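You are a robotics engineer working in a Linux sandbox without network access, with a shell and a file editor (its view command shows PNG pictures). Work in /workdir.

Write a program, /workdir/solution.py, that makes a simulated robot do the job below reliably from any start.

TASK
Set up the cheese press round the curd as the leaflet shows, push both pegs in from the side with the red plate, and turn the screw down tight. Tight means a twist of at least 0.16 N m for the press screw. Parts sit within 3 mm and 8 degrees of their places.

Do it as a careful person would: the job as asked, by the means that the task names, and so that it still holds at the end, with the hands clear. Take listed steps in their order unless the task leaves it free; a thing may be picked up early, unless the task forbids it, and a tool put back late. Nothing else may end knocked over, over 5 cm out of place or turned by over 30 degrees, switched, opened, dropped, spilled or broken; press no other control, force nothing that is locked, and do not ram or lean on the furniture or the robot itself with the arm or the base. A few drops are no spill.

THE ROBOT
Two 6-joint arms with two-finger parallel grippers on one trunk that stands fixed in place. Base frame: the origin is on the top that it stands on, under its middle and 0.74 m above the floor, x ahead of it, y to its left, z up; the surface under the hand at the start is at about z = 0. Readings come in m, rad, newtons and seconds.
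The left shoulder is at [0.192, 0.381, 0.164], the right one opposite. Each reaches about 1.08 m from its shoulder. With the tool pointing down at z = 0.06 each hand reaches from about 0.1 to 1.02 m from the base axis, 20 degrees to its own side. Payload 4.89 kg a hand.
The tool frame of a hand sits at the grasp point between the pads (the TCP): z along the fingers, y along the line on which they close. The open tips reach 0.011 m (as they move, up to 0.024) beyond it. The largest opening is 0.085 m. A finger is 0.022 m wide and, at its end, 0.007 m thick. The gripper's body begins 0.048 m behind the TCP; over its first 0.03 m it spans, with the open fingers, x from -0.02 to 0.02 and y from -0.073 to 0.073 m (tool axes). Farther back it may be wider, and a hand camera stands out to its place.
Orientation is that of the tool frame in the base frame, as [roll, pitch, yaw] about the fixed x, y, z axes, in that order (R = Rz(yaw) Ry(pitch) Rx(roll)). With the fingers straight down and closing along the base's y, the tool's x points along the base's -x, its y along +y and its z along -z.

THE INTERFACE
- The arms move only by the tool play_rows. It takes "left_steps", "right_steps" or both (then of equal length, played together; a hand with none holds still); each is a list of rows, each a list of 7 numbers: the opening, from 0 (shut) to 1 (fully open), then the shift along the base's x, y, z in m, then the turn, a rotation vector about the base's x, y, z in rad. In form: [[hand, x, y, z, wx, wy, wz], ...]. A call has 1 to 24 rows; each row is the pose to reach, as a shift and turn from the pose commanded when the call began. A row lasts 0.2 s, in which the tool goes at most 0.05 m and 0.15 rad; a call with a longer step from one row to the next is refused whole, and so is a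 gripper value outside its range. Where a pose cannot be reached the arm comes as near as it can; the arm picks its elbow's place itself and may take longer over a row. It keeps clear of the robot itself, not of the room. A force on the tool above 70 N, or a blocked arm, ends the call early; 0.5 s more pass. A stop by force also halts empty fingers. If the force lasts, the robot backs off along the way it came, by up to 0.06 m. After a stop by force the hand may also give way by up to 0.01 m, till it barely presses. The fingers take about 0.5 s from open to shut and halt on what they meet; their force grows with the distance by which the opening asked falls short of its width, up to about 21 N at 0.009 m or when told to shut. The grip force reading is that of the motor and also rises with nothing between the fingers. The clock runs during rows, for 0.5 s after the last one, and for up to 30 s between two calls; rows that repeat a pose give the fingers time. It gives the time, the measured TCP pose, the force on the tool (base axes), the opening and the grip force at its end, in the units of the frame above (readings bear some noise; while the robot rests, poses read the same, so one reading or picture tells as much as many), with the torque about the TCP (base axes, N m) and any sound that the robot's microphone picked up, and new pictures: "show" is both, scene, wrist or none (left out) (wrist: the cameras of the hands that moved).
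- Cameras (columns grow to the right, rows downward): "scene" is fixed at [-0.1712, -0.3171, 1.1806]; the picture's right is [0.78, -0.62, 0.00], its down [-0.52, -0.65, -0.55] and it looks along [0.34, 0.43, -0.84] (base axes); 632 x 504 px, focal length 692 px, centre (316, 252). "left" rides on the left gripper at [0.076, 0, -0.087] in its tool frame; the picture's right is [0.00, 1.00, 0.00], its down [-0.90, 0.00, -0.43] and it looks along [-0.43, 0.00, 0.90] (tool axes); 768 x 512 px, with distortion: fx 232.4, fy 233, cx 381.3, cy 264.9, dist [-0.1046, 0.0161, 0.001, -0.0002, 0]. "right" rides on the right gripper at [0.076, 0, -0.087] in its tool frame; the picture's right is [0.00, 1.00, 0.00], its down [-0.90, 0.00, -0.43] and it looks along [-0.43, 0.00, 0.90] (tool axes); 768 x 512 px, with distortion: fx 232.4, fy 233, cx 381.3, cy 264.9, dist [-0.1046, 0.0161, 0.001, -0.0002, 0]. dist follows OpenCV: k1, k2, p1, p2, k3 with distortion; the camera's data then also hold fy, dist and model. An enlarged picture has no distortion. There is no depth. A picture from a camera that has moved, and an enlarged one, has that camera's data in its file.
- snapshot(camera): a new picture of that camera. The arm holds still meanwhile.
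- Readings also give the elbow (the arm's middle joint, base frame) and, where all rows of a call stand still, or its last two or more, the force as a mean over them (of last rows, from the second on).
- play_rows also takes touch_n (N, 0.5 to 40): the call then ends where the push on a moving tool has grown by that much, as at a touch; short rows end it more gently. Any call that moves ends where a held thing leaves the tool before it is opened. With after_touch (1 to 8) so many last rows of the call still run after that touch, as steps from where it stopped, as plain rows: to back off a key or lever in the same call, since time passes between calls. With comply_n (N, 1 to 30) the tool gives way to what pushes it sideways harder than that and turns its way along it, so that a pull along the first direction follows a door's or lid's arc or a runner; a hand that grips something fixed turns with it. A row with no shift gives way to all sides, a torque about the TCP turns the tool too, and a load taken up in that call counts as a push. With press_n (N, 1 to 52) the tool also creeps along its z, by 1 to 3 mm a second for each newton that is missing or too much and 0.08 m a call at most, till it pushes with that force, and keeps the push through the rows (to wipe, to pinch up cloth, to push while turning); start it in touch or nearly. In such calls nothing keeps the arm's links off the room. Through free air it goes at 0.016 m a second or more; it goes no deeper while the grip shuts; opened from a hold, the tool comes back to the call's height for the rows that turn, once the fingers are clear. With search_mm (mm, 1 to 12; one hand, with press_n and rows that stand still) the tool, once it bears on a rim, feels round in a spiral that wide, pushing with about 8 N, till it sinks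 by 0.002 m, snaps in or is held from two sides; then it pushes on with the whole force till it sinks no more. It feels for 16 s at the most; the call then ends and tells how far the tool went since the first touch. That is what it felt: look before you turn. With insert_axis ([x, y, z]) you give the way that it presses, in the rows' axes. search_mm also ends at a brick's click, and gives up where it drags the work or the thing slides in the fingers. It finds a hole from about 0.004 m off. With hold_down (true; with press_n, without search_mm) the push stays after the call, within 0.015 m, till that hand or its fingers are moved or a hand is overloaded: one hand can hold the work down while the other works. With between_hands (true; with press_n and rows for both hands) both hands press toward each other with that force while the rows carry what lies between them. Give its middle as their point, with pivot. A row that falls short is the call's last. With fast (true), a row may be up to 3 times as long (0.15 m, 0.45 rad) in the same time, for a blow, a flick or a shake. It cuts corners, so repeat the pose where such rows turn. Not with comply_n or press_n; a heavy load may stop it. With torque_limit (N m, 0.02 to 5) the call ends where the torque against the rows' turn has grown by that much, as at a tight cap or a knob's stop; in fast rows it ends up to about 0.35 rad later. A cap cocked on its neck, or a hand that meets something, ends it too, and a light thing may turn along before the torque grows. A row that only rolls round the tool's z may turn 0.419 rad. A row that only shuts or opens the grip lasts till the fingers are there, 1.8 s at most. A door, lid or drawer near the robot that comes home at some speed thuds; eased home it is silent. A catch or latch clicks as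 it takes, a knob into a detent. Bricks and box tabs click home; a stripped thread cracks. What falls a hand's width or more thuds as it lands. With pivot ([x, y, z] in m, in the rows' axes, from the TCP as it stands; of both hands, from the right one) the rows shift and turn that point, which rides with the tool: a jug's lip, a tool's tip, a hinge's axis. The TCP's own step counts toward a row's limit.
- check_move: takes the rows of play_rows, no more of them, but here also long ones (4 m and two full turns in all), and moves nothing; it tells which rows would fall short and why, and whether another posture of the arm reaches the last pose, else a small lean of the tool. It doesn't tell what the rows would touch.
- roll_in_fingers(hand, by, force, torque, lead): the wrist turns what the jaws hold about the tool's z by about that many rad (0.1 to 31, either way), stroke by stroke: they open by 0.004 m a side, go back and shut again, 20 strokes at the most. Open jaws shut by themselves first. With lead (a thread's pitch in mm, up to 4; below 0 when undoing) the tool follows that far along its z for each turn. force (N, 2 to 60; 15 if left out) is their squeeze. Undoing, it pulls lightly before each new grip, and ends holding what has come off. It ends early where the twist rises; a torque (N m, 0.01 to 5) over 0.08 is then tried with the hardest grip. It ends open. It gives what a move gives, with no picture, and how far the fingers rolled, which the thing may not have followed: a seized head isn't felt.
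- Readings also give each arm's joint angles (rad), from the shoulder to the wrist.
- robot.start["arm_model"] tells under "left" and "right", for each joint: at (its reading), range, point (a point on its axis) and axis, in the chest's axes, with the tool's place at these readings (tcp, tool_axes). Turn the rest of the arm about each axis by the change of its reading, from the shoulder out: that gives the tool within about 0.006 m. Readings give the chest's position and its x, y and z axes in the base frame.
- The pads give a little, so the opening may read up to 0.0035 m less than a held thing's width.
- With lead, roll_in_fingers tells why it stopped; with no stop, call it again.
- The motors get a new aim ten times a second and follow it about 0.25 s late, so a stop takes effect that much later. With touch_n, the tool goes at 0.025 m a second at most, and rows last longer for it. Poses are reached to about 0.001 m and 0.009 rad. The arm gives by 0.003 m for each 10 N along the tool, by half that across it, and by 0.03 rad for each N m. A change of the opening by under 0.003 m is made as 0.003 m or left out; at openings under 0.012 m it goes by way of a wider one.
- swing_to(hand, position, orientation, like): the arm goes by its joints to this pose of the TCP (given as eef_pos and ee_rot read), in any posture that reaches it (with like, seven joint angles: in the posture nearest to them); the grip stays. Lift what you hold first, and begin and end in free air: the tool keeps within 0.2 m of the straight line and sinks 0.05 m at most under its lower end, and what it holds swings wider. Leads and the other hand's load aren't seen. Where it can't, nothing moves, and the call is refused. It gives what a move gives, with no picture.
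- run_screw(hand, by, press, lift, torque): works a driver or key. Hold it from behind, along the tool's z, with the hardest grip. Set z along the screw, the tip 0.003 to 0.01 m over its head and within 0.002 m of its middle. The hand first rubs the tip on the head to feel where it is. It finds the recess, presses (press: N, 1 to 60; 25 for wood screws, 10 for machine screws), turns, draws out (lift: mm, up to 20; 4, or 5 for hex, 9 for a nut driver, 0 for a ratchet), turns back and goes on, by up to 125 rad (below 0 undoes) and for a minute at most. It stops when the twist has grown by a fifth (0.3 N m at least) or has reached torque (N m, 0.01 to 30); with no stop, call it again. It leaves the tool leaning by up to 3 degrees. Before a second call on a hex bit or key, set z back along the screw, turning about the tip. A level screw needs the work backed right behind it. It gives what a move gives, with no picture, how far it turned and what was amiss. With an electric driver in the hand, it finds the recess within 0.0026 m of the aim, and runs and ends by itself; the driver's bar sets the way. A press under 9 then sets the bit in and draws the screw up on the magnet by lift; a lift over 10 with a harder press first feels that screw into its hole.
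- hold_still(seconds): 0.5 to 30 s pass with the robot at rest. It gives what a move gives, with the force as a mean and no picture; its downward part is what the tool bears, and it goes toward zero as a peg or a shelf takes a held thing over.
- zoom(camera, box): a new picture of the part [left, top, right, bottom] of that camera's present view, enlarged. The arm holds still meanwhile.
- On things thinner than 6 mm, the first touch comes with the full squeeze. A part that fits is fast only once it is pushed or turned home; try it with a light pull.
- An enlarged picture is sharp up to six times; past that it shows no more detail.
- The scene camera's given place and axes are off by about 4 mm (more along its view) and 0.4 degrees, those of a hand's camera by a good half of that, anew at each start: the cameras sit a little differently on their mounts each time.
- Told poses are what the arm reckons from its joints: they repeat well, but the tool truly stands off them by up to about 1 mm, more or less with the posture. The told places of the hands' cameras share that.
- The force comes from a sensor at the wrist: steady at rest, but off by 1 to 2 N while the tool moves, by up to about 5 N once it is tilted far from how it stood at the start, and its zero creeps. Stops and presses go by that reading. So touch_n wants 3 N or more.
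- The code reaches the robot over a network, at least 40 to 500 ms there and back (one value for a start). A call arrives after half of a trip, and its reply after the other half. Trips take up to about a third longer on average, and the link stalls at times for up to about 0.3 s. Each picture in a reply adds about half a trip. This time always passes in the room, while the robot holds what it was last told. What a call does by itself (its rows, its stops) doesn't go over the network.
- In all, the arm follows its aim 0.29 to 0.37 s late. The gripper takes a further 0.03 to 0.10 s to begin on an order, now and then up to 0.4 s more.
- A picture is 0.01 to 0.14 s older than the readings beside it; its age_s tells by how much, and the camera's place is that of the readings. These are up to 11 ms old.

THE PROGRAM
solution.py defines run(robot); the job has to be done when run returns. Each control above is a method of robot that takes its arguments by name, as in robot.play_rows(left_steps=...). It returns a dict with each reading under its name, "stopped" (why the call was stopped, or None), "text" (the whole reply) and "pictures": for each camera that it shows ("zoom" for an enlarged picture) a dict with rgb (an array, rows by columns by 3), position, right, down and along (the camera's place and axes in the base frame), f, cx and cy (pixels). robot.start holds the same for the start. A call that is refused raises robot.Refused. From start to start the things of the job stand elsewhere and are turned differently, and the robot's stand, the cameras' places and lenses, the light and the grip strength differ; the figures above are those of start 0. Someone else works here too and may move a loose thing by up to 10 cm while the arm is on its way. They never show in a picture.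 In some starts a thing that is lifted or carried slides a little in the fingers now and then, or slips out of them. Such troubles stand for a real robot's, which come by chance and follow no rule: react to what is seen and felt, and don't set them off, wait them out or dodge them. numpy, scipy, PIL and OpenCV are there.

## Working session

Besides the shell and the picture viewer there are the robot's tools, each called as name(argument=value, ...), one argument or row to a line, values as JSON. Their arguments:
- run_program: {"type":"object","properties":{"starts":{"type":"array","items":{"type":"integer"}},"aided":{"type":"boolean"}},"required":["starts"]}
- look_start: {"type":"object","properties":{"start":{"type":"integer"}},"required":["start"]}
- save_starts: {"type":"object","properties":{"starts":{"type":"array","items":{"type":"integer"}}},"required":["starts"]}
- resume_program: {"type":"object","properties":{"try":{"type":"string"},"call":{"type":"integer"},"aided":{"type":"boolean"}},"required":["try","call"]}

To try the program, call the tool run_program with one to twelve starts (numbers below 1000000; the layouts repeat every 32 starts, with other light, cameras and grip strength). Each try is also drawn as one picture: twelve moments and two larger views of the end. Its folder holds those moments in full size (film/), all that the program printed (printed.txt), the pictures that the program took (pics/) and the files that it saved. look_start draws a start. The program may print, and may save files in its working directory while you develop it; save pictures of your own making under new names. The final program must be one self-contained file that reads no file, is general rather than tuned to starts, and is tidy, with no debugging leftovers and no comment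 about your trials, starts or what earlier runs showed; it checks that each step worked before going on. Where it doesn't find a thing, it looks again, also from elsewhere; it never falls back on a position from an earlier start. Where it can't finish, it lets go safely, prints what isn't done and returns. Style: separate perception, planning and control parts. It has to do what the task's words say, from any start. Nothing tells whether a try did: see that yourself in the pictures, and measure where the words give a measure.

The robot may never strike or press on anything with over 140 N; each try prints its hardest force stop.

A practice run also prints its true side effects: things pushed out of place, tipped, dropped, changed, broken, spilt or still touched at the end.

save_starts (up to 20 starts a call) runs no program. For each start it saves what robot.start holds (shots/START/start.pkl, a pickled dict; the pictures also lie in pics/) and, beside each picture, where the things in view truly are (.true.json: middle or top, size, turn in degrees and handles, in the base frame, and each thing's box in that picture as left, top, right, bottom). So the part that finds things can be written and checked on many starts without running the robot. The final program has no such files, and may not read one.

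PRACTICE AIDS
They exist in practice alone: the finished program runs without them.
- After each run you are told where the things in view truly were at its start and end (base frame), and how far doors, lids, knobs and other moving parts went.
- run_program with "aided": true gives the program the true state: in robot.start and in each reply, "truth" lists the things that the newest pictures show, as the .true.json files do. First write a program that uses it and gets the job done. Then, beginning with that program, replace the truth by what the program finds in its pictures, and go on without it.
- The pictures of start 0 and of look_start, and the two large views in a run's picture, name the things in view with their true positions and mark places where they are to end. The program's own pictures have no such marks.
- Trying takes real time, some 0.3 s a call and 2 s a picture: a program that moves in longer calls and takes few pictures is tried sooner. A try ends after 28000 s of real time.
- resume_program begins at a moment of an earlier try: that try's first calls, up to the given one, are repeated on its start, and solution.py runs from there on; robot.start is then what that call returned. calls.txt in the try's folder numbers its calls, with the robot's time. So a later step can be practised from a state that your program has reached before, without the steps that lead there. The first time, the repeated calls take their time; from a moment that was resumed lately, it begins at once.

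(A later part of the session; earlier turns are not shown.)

```bash
cd /workdir && cat src/00_head.py src/10_geometry.py src/20_solids.py src/22_robot_shapes.py src/24_parts.py
```

```text
"""Assemble the cheese press round the curd, peg the beam and turn the screw down tight."""

import itertools
from collections import Counter, namedtuple
from contextlib import contextmanager, suppress
from functools import cached_property, lru_cache

import cv2
import numpy as np
from scipy import ndimage
from scipy.spatial import cKDTree
from scipy.spatial.transform import Rotation
# ======================================================================================
# Geometry: poses are 4 x 4 matrices, lengths are metres
# ======================================================================================

MM = 0.001
X, Y, Z = np.eye(3)
inverse = np.linalg.inv


def unit(v):
    v = np.asarray(v, float)
    return v / np.maximum(np.linalg.norm(v, axis=-1, keepdims=True), 1e-12)


def pose(rotation=None, position=(0.0, 0.0, 0.0)):
    T = np.eye(4)
    if rotation is not None:
        T[:3, :3] = rotation
    T[:3, 3] = position
    return T


def shift(*v):
    return pose(position=v[0] if len(v) == 1 else v)


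def turn(axis, angle=1.0):
    return pose(cv2.Rodrigues(np.asarray(axis, float) * angle)[0])


def turn_about(point, rotvec):
    return shift(point) @ turn(rotvec) @ shift(-np.asarray(point))


def frame(origin, z, x):
    """The pose with this origin and z axis whose x axis lies as near to x as it can."""
    z = unit(z)
    y = np.cross(z, x)
    y = unit(y if np.linalg.norm(y) > 1e-6 else np.cross(z, np.roll(z, 1) + 0.1 * X))
    return pose(np.column_stack([np.cross(y, z), y, z]), origin)


def apply(T, points):
    return np.asarray(points) @ T[:3, :3].T + T[:3, 3]


def rotvec_between(A, B):
    """The turn, in base axes, that takes the orientation of A to that of B."""
    return Rotation.from_matrix(B[:3, :3] @ A[:3, :3].T).as_rotvec()


def angle_between(a, b):
    return float(np.arctan2(np.linalg.norm(np.cross(a, b)), np.dot(a, b)))


def swing(a, b):
    """The shortest turn that takes direction a to direction b, as a rotation vector."""
    return unit(np.cross(a, b)) * angle_between(a, b)


def distance(A, B):
    return float(np.linalg.norm(A[:3, 3] - B[:3, 3]))


def close_to(A, B, length, angle):
    return distance(A, B) < length and np.linalg.norm(rotvec_between(A, B)) < angle


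def blend(A, B, t):
    T = turn(rotvec_between(A, B), t) @ A
    T[:3, 3] = A[:3, 3] + t * (B[:3, 3] - A[:3, 3])
    return T


def line(A, B, step=0.01, angle_step=0.05):
    """Poses along the straight way from A (left out) to B."""
    n = max(1, int(np.ceil(max(distance(A, B) / step, np.linalg.norm(rotvec_between(A, B)) / angle_step))))
    return [blend(A, B, k / n) for k in range(1, n + 1)]


def wrap(angle):
    return (angle + np.pi) % (2 * np.pi) - np.pi
# ======================================================================================
# Solids: the shapes that parts and grippers are modelled from
# ======================================================================================

Ridges = namedtuple("Ridges", "point tangent normal1 normal2 radius")
Outline = namedtuple("Outline", "point tangent normal weight")


def join(items):
    return type(items[0])(*[np.concatenate(field) for field in zip(*items)])


def spread(length, spacing, least=2):
    """Fractions spread evenly over a length."""
    n = max(least, int(round(length / spacing)))
    return (np.arange(n) + 0.5) / n


def straight_ridge(a, b, normal1, normal2, radius, spacing):
    a, b = np.asarray(a, float), np.asarray(b, float)
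    t = 0.06 + 0.88 * spread(np.linalg.norm(b - a), spacing, 4)[:, None]
    same = np.ones_like(t)
    return Ridges(a + t * (b - a), same * unit(b - a), same * normal1, same * normal2, same[:, 0] * radius)


class Solid:
    """A shape in its own frame, which stands at `place` in the frame of its body."""

    def __init__(self, colour, place, low, high):
        self.colour = colour
        self.place = np.eye(4) if place is None else place
        self.unplace = inverse(self.place)
        self.low, self.high = np.asarray(low, float), np.asarray(high, float)

    def depth(self, points):
        """Signed distance from the surface, negative inside."""
        return self.local_depth(apply(self.unplace, points))

    def placed(self, ridges):
        R = self.place[:3, :3].T
        return Ridges(apply(self.place, ridges.point), ridges.tangent @ R, ridges.normal1 @ R,
                      ridges.normal2 @ R, ridges.radius)

    def corners(self):
        return apply(self.place, list(itertools.product(*zip(self.low, self.high))))

    @cached_property
    def hull(self):
        """Points whose convex hull is about that of the solid."""
        return np.vstack([self.ridges(0.008).point, self.corners() if isinstance(self, Block) else np.zeros((0, 3))])

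    def limbs(self, eye, spacing):
        """Where a curved surface turns away from the eye."""
        return []


class Block(Solid):
    """A box with rounded edges, or with a bevel (inset, height) round its top."""

    def __init__(self, low, high, colour="black", radius=0.0, bevel=None, place=None):
        super().__init__(colour, place, low, high)
        self.middle, self.half = (self.low + self.high) / 2, (self.high - self.low) / 2
        self.radius, self.bevel = radius, bevel

    def local_depth(self, points):
        q = np.abs(points - self.middle) - self.half + self.radius
        outside = np.maximum(q, 0)
        d = (np.sqrt(np.einsum("...i,...i", outside, outside)) - self.radius
             + np.minimum(np.maximum(np.maximum(q[..., 0], q[..., 1]), q[..., 2]), 0))
        if self.bevel:
            nz, nr = unit(self.bevel)
            side = np.maximum(q[..., 0], q[..., 1]) - self.radius
            d = np.maximum(d, nr * side + nz * (points[..., 2] - self.high[2] + self.bevel[1]))
        return d

    def ridges(self, spacing):
        found = []
        axes = np.eye(3)
        for i, s, t in itertools.product(range(3), (-1, 1), (-1, 1)):
            j, k = (i + 1) % 3, (i + 2) % 3
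            n1, n2 = s * axes[j], t * axes[k]
            centre = self.middle + (n1 + n2) * (self.half - self.radius)
            reach = axes[i] * (self.half - self.radius)
            if self.bevel and (n1 + n2)[2] > 0:
                side = n1 + n2 - Z
                slope = unit(side * self.bevel[1] + Z * self.bevel[0])
                foot, brim = centre - Z * self.bevel[1], centre - side * self.bevel[0]
                short = reach - axes[i] * self.bevel[0]
                found += [straight_ridge(foot - reach, foot + reach, side, slope, 0, spacing),
                          straight_ridge(brim - short, brim + short, slope, Z, 0, spacing)]
            else:
                found.append(straight_ridge(centre - reach, centre + reach, n1, n2, self.radius, spacing))
        return self.placed(join(found))

    def skin(self, spacing):
        points, normals = [], []
        for i, s in itertools.product(range(3), (-1, 1)):
            ticks = [self.low[a] + 2 * self.half[a] * spread(2 * self.half[a], spacing) for a in range(3)]
            ticks[i] = [self.middle[i] + s * self.half[i]]
            points.append(np.array(list(itertools.product(*ticks))))
            normals.append(np.tile(s * np.eye(3)[i], (len(points[-1]), 1)))
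        return apply(self.place, np.vstack(points)), np.vstack(normals) @ self.place[:3, :3].T


class Lathe(Solid):
    """A solid of revolution about z. Its profile is a counter-clockwise loop of (r, z[, rounding])."""

    def __init__(self, profile, colour=None, place=None):
        self.start = np.array([v[:2] for v in profile], float)
        self.rounding = np.array([v[2] if len(v) > 2 else 0.0 for v in profile])
        self.step = np.roll(self.start, -1, 0) - self.start
        self.normal = unit(self.step[:, ::-1] * [1, -1])
        self.faces = np.flatnonzero(2 * self.start[:, 0] + self.step[:, 0] > 0)
        r = self.start[:, 0].max()
        super().__init__(colour, place, (-r, -r, self.start[:, 1].min()), (r, r, self.start[:, 1].max()))

    def rounded(self, i):
        """The centre of the rounding at a vertex, and the normals of the faces that meet there."""
        n1, n2 = self.normal[i - 1], self.normal[i]
        return self.start[i] - self.rounding[i] * (n1 + n2) / (1 + n1 @ n2), n1, n2

    @cached_property
    def section(self):
        """The profile with its roundings cut off, as rows of (r, z, step in r, step in z)."""
        points = []
        for i, radius in enumerate(self.rounding):
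            centre, n1, n2 = self.rounded(i)
            points += [centre + radius * unit(n) for n in (n1, n1 + n2, n2)] if radius else [centre]
        rows = np.hstack([points, np.roll(points, -1, 0) - points])
        return rows[2 * rows[:, 0] + rows[:, 2] > 0]

    def local_depth(self, points):
        r, z = np.hypot(points[..., 0], points[..., 1]), points[..., 2]
        nearest = np.full(r.shape, np.inf)
        inside = np.zeros(r.shape, bool)
        for r0, z0, dr, dz in self.section:
            pr, pz = r - r0, z - z0
            t = np.clip((pr * dr + pz * dz) / (dr * dr + dz * dz), 0, 1)
            nearest = np.minimum(nearest, (pr - t * dr) ** 2 + (pz - t * dz) ** 2)
            if dz:
                inside ^= ((pz < 0) != (pz < dz)) & (pr < pz * dr / dz)
        return np.where(inside, -1, 1) * np.sqrt(nearest)

    @staticmethod
    def revolve(rz, angles):
        rz = np.broadcast_to(rz, (len(angles), 2))
        return np.column_stack([rz[:, 0] * np.cos(angles), rz[:, 0] * np.sin(angles), rz[:, 1]])

    def ridges(self, spacing):
        found = []
        for i in np.flatnonzero(self.start[:, 0] > 0):
            centre, n1, n2 = self.rounded(i)
            a = 2 * np.pi * spread(2 * np.pi * self.start[i, 0], spacing, 16)
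            found.append(Ridges(self.revolve(centre, a), self.revolve((1, 0), a + np.pi / 2), self.revolve(n1, a),
                                self.revolve(n2, a), np.full(len(a), self.rounding[i])))
        return self.placed(join(found))

    def limbs(self, eye, spacing):
        eye = apply(self.unplace, eye)
        R = self.place[:3, :3].T
        found = []
        for i in self.faces:
            (r, z), (nr, nz), length = self.start[i], self.normal[i], np.linalg.norm(self.step[i])
            cosine = (nr * r - nz * (eye[2] - z)) / (nr * np.hypot(eye[0], eye[1]) + 1e-12)
            if nr > 0.3 and abs(cosine) < 0.95 and length > 3 * MM:
                rz = self.start[i] + (0.1 + 0.8 * spread(length, spacing / 2)[:, None]) * self.step[i]
                for sign in (-1, 1):
                    a = np.full(len(rz), np.arctan2(eye[1], eye[0]) + sign * np.arccos(cosine))
                    found.append(Outline(apply(self.place, self.revolve(rz, a)),
                                         self.revolve(unit(self.step[i]), a) @ R,
                                         self.revolve(self.normal[i], a) @ R, np.ones(len(a))))
        return found

    def skin(self, spacing):
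        points, normals = [], []
        for i in self.faces:
            for k, t in enumerate(spread(np.linalg.norm(self.step[i]), spacing, 1)):
                rz = self.start[i] + t * self.step[i]
                a = 2 * np.pi * spread(2 * np.pi * rz[0], spacing, 6) + k + i
                points.append(self.revolve(rz, a))
                normals.append(self.revolve(self.normal[i], a))
        return apply(self.place, np.vstack(points)), np.vstack(normals) @ self.place[:3, :3].T


class Star(Lathe):
    """A disc with rounded edges whose rim waves in and out by `wave`; it is solid out to the lobes' tips."""

    def __init__(self, radius, low, high, rounding, lobes, wave, colour):
        super().__init__([(0, low), (radius, low, rounding), (radius, high, rounding), (0, high)], colour)
        self.lobes, self.wave = lobes, wave

    def inset(self, points):
        """How far the rim lies inside the circle of the tips, in the direction of points."""
        return self.wave * (1 - np.cos(self.lobes * np.arctan2(points[..., 1], points[..., 0])))

    def local_depth(self, points):
        return super().local_depth(points + self.inset(points)[..., None] * unit(points * [1, 1, 0]))

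    def ridges(self, spacing):
        r = super().ridges(spacing)
        out = unit(r.point * [1, 1, 0])
        rim = r.point + (r.radius - self.inset(r.point))[:, None] * out
        slope = -self.wave * self.lobes * np.sin(self.lobes * np.arctan2(out[:, 1], out[:, 0]))
        tangent = unit(r.tangent * np.hypot(rim[:, :1], rim[:, 1:2]) + slope[:, None] * out)
        side = np.cross(tangent, Z)
        normals = [np.where(np.abs(n[:, 2:]) > 0.5, n, side) for n in (r.normal1, r.normal2)]
        return Ridges(rim - r.radius[:, None] * side, tangent, *normals, r.radius)

    def limbs(self, eye, spacing):
        return []


class Body:
    """Solids joined together, less the holes cut from them; solids without a colour are not looked for."""

    def __init__(self, solids, holes=(), spacing=3 * MM):
        self.solids, self.holes, self.spacing = list(solids), list(holes), spacing
        corners = np.vstack([s.corners() for s in self.solids])
        self.low, self.high = corners.min(0), corners.max(0)
        self.middle = (self.low + self.high) / 2
        self.radius = np.linalg.norm(self.high - self.middle)

    def depth(self, points, within=np.inf):
        """Signed distance of points; beyond `within` it is only a lower bound."""
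        points = np.asarray(points)
        gap = np.maximum(np.abs(points - self.middle) - (self.high - self.middle), 0)
        d = np.sqrt(np.einsum("...i,...i", gap, gap))
        near = d <= within
        if near.any():
            p = points[near]
            exact = np.min([s.depth(p) for s in self.solids], axis=0)
            for hole in self.holes:
                exact = np.maximum(exact, -hole.depth(p))
            d[near] = exact
        return d

    @cached_property
    def ridges(self):
        found = [s.ridges(self.spacing) for s in self.solids if s.colour]
        for hole in self.holes:
            rim = hole.ridges(self.spacing / 2)
            mouth = np.abs(np.min([s.depth(rim.point) for s in self.solids], axis=0)) < 0.2 * MM
            rim = Ridges(*[field[mouth] for field in rim])
            opens1 = (np.min([s.depth(rim.point + MM * rim.normal1) for s in self.solids], axis=0) > 0.5 * MM)[:, None]
            found.append(rim._replace(normal1=np.where(opens1, rim.normal1, -rim.normal1),
                                      normal2=np.where(opens1, -rim.normal2, rim.normal2)))
        return join(found)

    def outline(self, eye):
        """The edges that may show to an eye at this place, hidden or not."""
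        r = self.ridges
        sight = unit(eye - r.point)
        facing1, facing2 = np.sum(r.normal1 * sight, 1) > 0, np.sum(r.normal2 * sight, 1) > 0
        crest = unit(r.normal1 + r.normal2)
        across = unit(np.cross(r.tangent, sight))
        across *= np.sign(np.sum(across * crest, 1))[:, None]
        contour = facing1 != facing2
        normal = np.where(contour[:, None], across, crest)
        weight = np.where(contour, 1.0, np.where(r.radius > 0, 0.05, 0.6))
        keep = facing1 | facing2
        found = Outline((r.point + r.radius[:, None] * normal)[keep], r.tangent[keep], normal[keep], weight[keep])
        return join([found] + [limb for s in self.solids for limb in s.limbs(eye, self.spacing)])

    def skin(self, spacing):
        """Points on the outside, with their normals and colours."""
        points, normals, colours = [], [], []
        for s in self.solids:
            p, n = s.skin(spacing)
            outside = (self.depth(p + 0.6 * MM * n) > 0.3 * MM) & (self.depth(p) < 1.2 * MM)
            points.append(p[outside])
            normals.append(n[outside])
            colours += [s.colour] * int(outside.sum())
        return np.vstack(points), np.vstack(normals), np.array(colours, object)


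def hidden(points, eye, things):
    """Which points are screened from the eye by one of the (body, pose) things."""
    reach = np.linalg.norm(eye - points, axis=1)
    sight = (eye - points) / reach[:, None]
    steps = np.concatenate([0.5 * MM * 1.15 ** np.arange(28), np.arange(0.025, 0.2, 0.004), np.arange(0.2, 0.7, 0.012)])
    slack = np.minimum(0.015 * steps, MM) - 0.1 * MM
    screened = np.zeros(len(points), bool)
    for body, T in things:
        to_middle = apply(T, body.middle) - points
        along = np.clip(np.sum(to_middle * sight, 1), 0, reach)
        rays = np.flatnonzero(~screened & (np.linalg.norm(to_middle - along[:, None] * sight, axis=1) < body.radius))
        ray, step = np.nonzero((np.abs(steps - along[rays, None]) < body.radius) & (steps < reach[rays, None] - 0.015))
        ray = rays[ray]
        samples = apply(inverse(T), points[ray] + steps[step, None] * sight[ray])
        screened[ray[body.depth(samples, MM) < slack[step]]] = True
    return screened
# ======================================================================================
# The robot's own shape
# ======================================================================================

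FULL_GAP = 0.0853
CAMERA_MOUNT = frame((0.0756, 0, -0.087), (-0.4307, 0, 0.9025), Y)
TOOL_DOWN = frame((0, 0, 0), -Z, -X)

# The robot stops an arm that comes nearer than this to its own shoulder and column, or to the other arm.
OWN_BERTH, OTHER_BERTH = 0.026, 0.032


def finger_reach(gap):
    """How far the finger tips stand beyond the tool's origin at an opening."""
    return 0.011 - 0.044 + np.sqrt(0.0575 ** 2 - (0.037 - (FULL_GAP - gap) / 2) ** 2)


def bar(a, b, width, thickness):
    """A link of the gripper, between two points (y, z) of the tool frame."""
    a, b = np.array([0, *a]), np.array([0, *b])
    half = np.array([width, thickness, thickness]) / 2
    return Block(-half, half + np.linalg.norm(b - a) * Z, radius=0.45 * thickness, place=frame(a, b - a, X))


def finger_pads(gap):
    y, tip = gap / 2, finger_reach(gap)
    return [Block((-0.011, y, tip - 0.038), (0.011, y + 0.0073, tip), place=turn(Z, a)) for a in (0, np.pi)]


@lru_cache(None)
def gripper_body(gap_mm):
    """The gripper in the tool frame, for an opening in whole millimetres."""
    gap = gap_mm * MM
    y, tip, shut = gap / 2, finger_reach(gap), 1 - gap / FULL_GAP
    solids = finger_pads(gap)
    elbow = (0.063 - 0.012 * shut ** 1.5, -0.088 + 0.024 * shut)
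    for a in (0, np.pi):
        solids.append(Block((-0.008, y + 0.007, tip - 0.045), (0.008, y + 0.0138, tip - 0.0065), place=turn(Z, a)))
    for s in (-1, 1):
        inner, outer = (s * (y + 0.0075), tip - 0.043), (s * (y + 0.026), tip - 0.051)
        solids += [bar(inner, (s * 0.013, -0.078), 0.036, 0.012), bar(inner, outer, 0.026, 0.012),
                   bar(outer, (s * elbow[0], elbow[1]), 0.027, 0.013)]
    solids += [Block((-0.017, -0.022, -0.075), (0.017, 0.022, -0.049)),
               Block((-0.02, -0.05, -0.095), (0.02, 0.05, -0.066), radius=0.012)]
    return Body(solids)


def spheres_in(block):
    """Spheres (x, y, z, radius) that fill a block."""
    radius = block.half.min()
    ticks = [np.linspace(lo + radius, hi - radius, int(np.ceil((hi - lo - 2 * radius) / (1.9 * radius) - 0.01)) + 1)
             for lo, hi in zip(block.low, block.high)]
    centres = apply(block.place, list(itertools.product(*ticks)))
    return np.column_stack([centres, np.full(len(centres), radius)])


@lru_cache(None)
def hand_spheres(gap_mm):
    """Rows of (x, y, z, radius, margin) that stand for the gripper and its camera."""
    solids = gripper_body(gap_mm).solids
    corners = np.vstack([pad.corners() for pad in solids[:2]])
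    groups = [(np.column_stack([corners, np.zeros(len(corners))]), MM),
              (np.vstack([spheres_in(s) for s in solids[:4]]), 1.2 * MM),
              (np.vstack([spheres_in(s) for s in solids[4:]]), 3 * MM),
              (np.array([[0, 0, -0.105, 0.04], [0, 0, -0.135, 0.043], [-0.042, 0, -0.105, 0.022],
                         [0.05, 0, -0.11, 0.02], [0.082, -0.01, -0.099, 0.024], [0.082, 0.01, -0.099, 0.024]]), 8 * MM)]
    return np.vstack([np.column_stack([rows, np.full(len(rows), margin)]) for rows, margin in groups])


def arm_capsules(kinematics, q):
    """The arm's links as (start, end, radius), from the shoulder to the wrist, for rows of joint angles."""
    c = kinematics.chain(q)
    side, link, elbow, wrist, knuckle = (c[k] for k in ("side", "link", "elbow", "wrist", "knuckle"))
    base, tool_z = kinematics.base + 0 * side, c["tool"][:, :3, 2]
    offset = kinematics.shoulder_offset * side
    return [(base + 0.05 * side, base + 0.158 * side, 0.062), (base + offset, elbow + offset, 0.052),
            (elbow + 0.02 * side, elbow + 0.155 * side, 0.06), (elbow, wrist, 0.042),
            (wrist - 0.015 * side, wrist + 0.11 * side, 0.042), (knuckle - 0.11 * link, knuckle, 0.042),
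            (knuckle - 0.02 * tool_z, knuckle + 0.085 * tool_z, 0.042)]


def stand_capsules(bases):
    """What of the robot never moves: the arms' columns and the camera pole between them."""
    found = [((0, 0, 0), (0, 0, 0.03), 0.05), ((-0.08, 0, 0.075), (0.025, 0, 0.075), 0.035),
             ((-0.01, 0, 0.08), (-0.2, 0, 0.9), 0.025)]
    for base in bases:
        found += [(base * [1, 1, 0], base * [1, 1, 0.1], 0.078), (base * [1, 1, 0.38], base + 0.015 * Z, 0.062, OWN_BERTH)]
    return [Capsule(*c) for c in found]


class Capsule:
    """A round-ended rod in the base frame; it screens and collides like a body, and arms give it a berth."""

    def __init__(self, start, end, thickness, berth=0.004):
        self.start, self.span = np.ravel(start).astype(float), np.ravel(end) - np.ravel(start)
        self.thickness, self.berth = thickness, berth
        self.middle = self.start + self.span / 2
        self.radius = np.linalg.norm(self.span) / 2 + thickness

    def depth(self, points, within=None):
        p = points - self.start
        p = p - np.clip(p @ self.span / (self.span @ self.span), 0, 1)[..., None] * self.span
        return np.sqrt(np.einsum("...i,...i", p, p)) - self.thickness
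# ======================================================================================
# The kit: each part's shape in millimetres, with z up as it stands in the finished press
# ======================================================================================


def profile(colour, *vertices, place=None):
    return Lathe([tuple(MM * v for v in vertex) for vertex in vertices], colour, place)


def plank(half_x, half_y, low, high, colour="wood", x=0.0, y=0.0, radius=0.0, bevel=None, place=None):
    return Block(MM * np.array([x - half_x, y - half_y, low]), MM * np.array([x + half_x, y + half_y, high]),
                 colour, MM * radius, bevel and tuple(MM * v for v in bevel), place)


def tipped(degrees, axis=X):
    return turn(axis, np.radians(degrees))


BASE_TOP, POST_SPAN = 0.036, 0.088
POST_FOOT, POST_SHOULDER, POST_HOLE = 0.024, 0.143, 0.171
BEAM_SIDE, PEG_SHAFT, PEG_LENGTH = 0.018, 0.045, 0.061
SCREW_KNOB, SCREW_PITCH = 0.08, 1.75 * MM
CURD_WIDTH = 0.056

BODIES = {
    "base": Body([plank(118, 68, 0, 36, radius=3), plank(40, 0.4, 6, 30, "red", y=-68),
                  profile("wood", (52, 36), (56.8, 36), (56, 40.8), (53.4, 40.8), (52, 38))],
                 [plank(9, 10.1, 11, 36, x=x) for x in (-88, 88)]),
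    "dish": Body([profile("steel", (0, 0), (50, 0), (58, 24), (55.8, 24), (48.6, 3.8), (42, 3.8), (41.2, 7.9),
                          (39.8, 7.9), (38.8, 3.8), (0, 3.8))]),
    "drainer": Body([profile("blue", (0, 0), (38, 0), (38, 18), (35.3, 18), (34.1, 16), (34.1, 5), (0, 5))]),
    "curd": Body([profile("cream", (0, 0), (28, 0, 3.9), (28, 36, 3.9), (0, 36))]),
    "hoop": Body([profile("white", (29.8, 0), (33.4, 0), (33.4, 51.8, 0.8), (29.8, 51.8))]),
    "follower": Body([profile("blue", (0, 0), (29.4, 0), (29.4, 10), (11, 10), (11, 30.5), (9.6, 33), (0, 33))]),
    "block": Body([profile("brown", (0, 11.7), (11.5, 11.7), (12, 0), (20, 0), (19.7, 24, 2.5), (0, 24)),
                   profile("brass", (0, 24), (11, 24), (11, 25.6), (0, 25.6))]),
    "post": Body([plank(14, 15, 24, 143, radius=2), plank(8.7, 9.8, 0, 24), plank(9, 10, 143, 191, bevel=(1.9, 2.4))],
                 [profile(None, (0, -10), (4.1, -10), (4.1, 10), (0, 10), place=shift(POST_HOLE * Z) @ tipped(90))]),
    "beam": Body([plank(112, 18, 0, 23.5, radius=2),
                  profile("brass", (6.4, 23.5), (14, 23.5), (14, 28.2), (7.8, 28.2), (6.4, 26.2))],
                 [plank(9.3, 10.3, 0, 23.5, x=x) for x in (-88, 88)]
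                 + [profile(None, (0, -1), (6.3, -1), (6.3, 30), (0, 30))]),
    "peg": Body([profile("red", (0, 0), (2.1, 0), (3.8, 4.8), (3.8, 45), (7.8, 45), (7.8, 60.8, 1.2), (0, 60.8))],
                spacing=1.5 * MM),
    "screw": Body([profile("steel", (0, 0), (4.8, 0), (4.8, 3), (5.45, 4), (5.45, 60.8), (0, 60.8)),
                   profile("black", (0, 60.8), (9.8, 60.8), (9.8, 72), (0, 72)),
                   Star(25.65 * MM, 72 * MM, 87.8 * MM, 2.4 * MM, 6, 2.45 * MM, "black")], spacing=2 * MM),
    "leaflet": Body([plank(210, 152, -1, 0, "paper", y=152, place=shift(-0.0965 * Y) @ tipped(60.6)),
                     plank(210, 73, 0, 80, None, y=23), plank(210, 42, 80, 160, None, y=38),
                     plank(210, 12, 160, 230, None, y=47)], spacing=10 * MM),
    "holder": Body([plank(88, 32, 0, 34, "brown", radius=2)], spacing=5 * MM),
    "rest": Body([plank(34, 30, 0, 5, "brown"), plank(34, 14, 5, 14, "brown", y=10)]),
    "saucer": Body([profile("green", (0, 0), (44, 0), (45.5, 8), (0, 8))]),
}

KIT = ("base", "dish", "drainer", "curd", "hoop", "follower", "block", "post", "post", "beam", "peg", "peg", "screw")
BYSTANDERS = ("leaflet", "leaflet", "holder", "rest", "saucer")

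# How many equal turns about z leave a thing the same; the others are round.
FOLDS = {"base": 1, "post": 2, "beam": 2, "leaflet": 1, "holder": 2, "rest": 1}

# The ways in which a thing can rest besides upright.
TOPPLED = {"drainer": [tipped(180)], "curd": [tipped(90)], "hoop": [tipped(90)], "block": [tipped(90), tipped(180)],
           "follower": [tipped(132), tipped(180)], "post": [tipped(90), tipped(90, Y)],
           "peg": [tipped(83.5), tipped(180)], "screw": [tipped(74.5), tipped(180)]}


@lru_cache(None)
def skin_of(kind):
    """Points on a thing's outside, with their normals and colours."""
    body = BODIES[kind]
    return body.skin(np.clip(body.radius / 14, 2 * MM, 20 * MM))


def lowest_point(kind, T):
    body = BODIES[kind]
    ridges = body.ridges
    return (apply(T, ridges.point)[:, 2] - ridges.radius).min()


def set_down(kind, R, floor=0.0):
    """The pose of a thing so turned, with its middle over the origin and its lowest point on a floor."""
    T = R @ shift(-BODIES[kind].middle)
    return shift((floor - lowest_point(kind, T)) * Z) @ T


@lru_cache(None)
def rests_of(kind):
    """The poses in which a thing rests on the bare table."""
    return [set_down(kind, R) for R in [np.eye(4)] + TOPPLED.get(kind, [])]


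@lru_cache(None)
def perches_of(kind):
    """Poses, roughly, in which a thing that has fallen may lie on other things or lean against them."""
    if kind not in KIT[1:]:
        return []
    turns = [np.eye(4)] + TOPPLED.get(kind, [])
    slopes = [tipped(slope, Y if kind == "beam" else X) @ R for slope in (-50, -32, -15, 15, 32, 50) for R in turns[:3]]
    return ([set_down(kind, R, floor) for floor in (0.018, 0.038, 0.06, 0.085) for R in turns]
            + [set_down(kind, R, floor) for floor in (0.0, 0.036) for R in slopes])


def leans(kind, T):
    """Whether a thing stands otherwise than it would on a level surface."""
    def slant(P):
        return np.abs(P[2, :3]) if kind in FOLDS else np.array([np.hypot(P[2, 0], P[2, 1]), P[2, 2], 0])

    return min(angle_between(slant(T), slant(rest)) for rest in rests_of(kind)) > 0.05


def symmetries(kind):
    """The turns that leave a thing the same."""
    count = FOLDS.get(kind, 24)
    turns = [turn(Z, 2 * np.pi * k / count) for k in range(count)]
    if kind in ("curd", "hoop"):
        turns += [T @ turn_about(BODIES[kind].middle, np.pi * X) for T in turns]
    return np.array(turns)


def corners_of(body, T):
    return apply(T, list(itertools.product(*zip(body.low, body.high))))
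```

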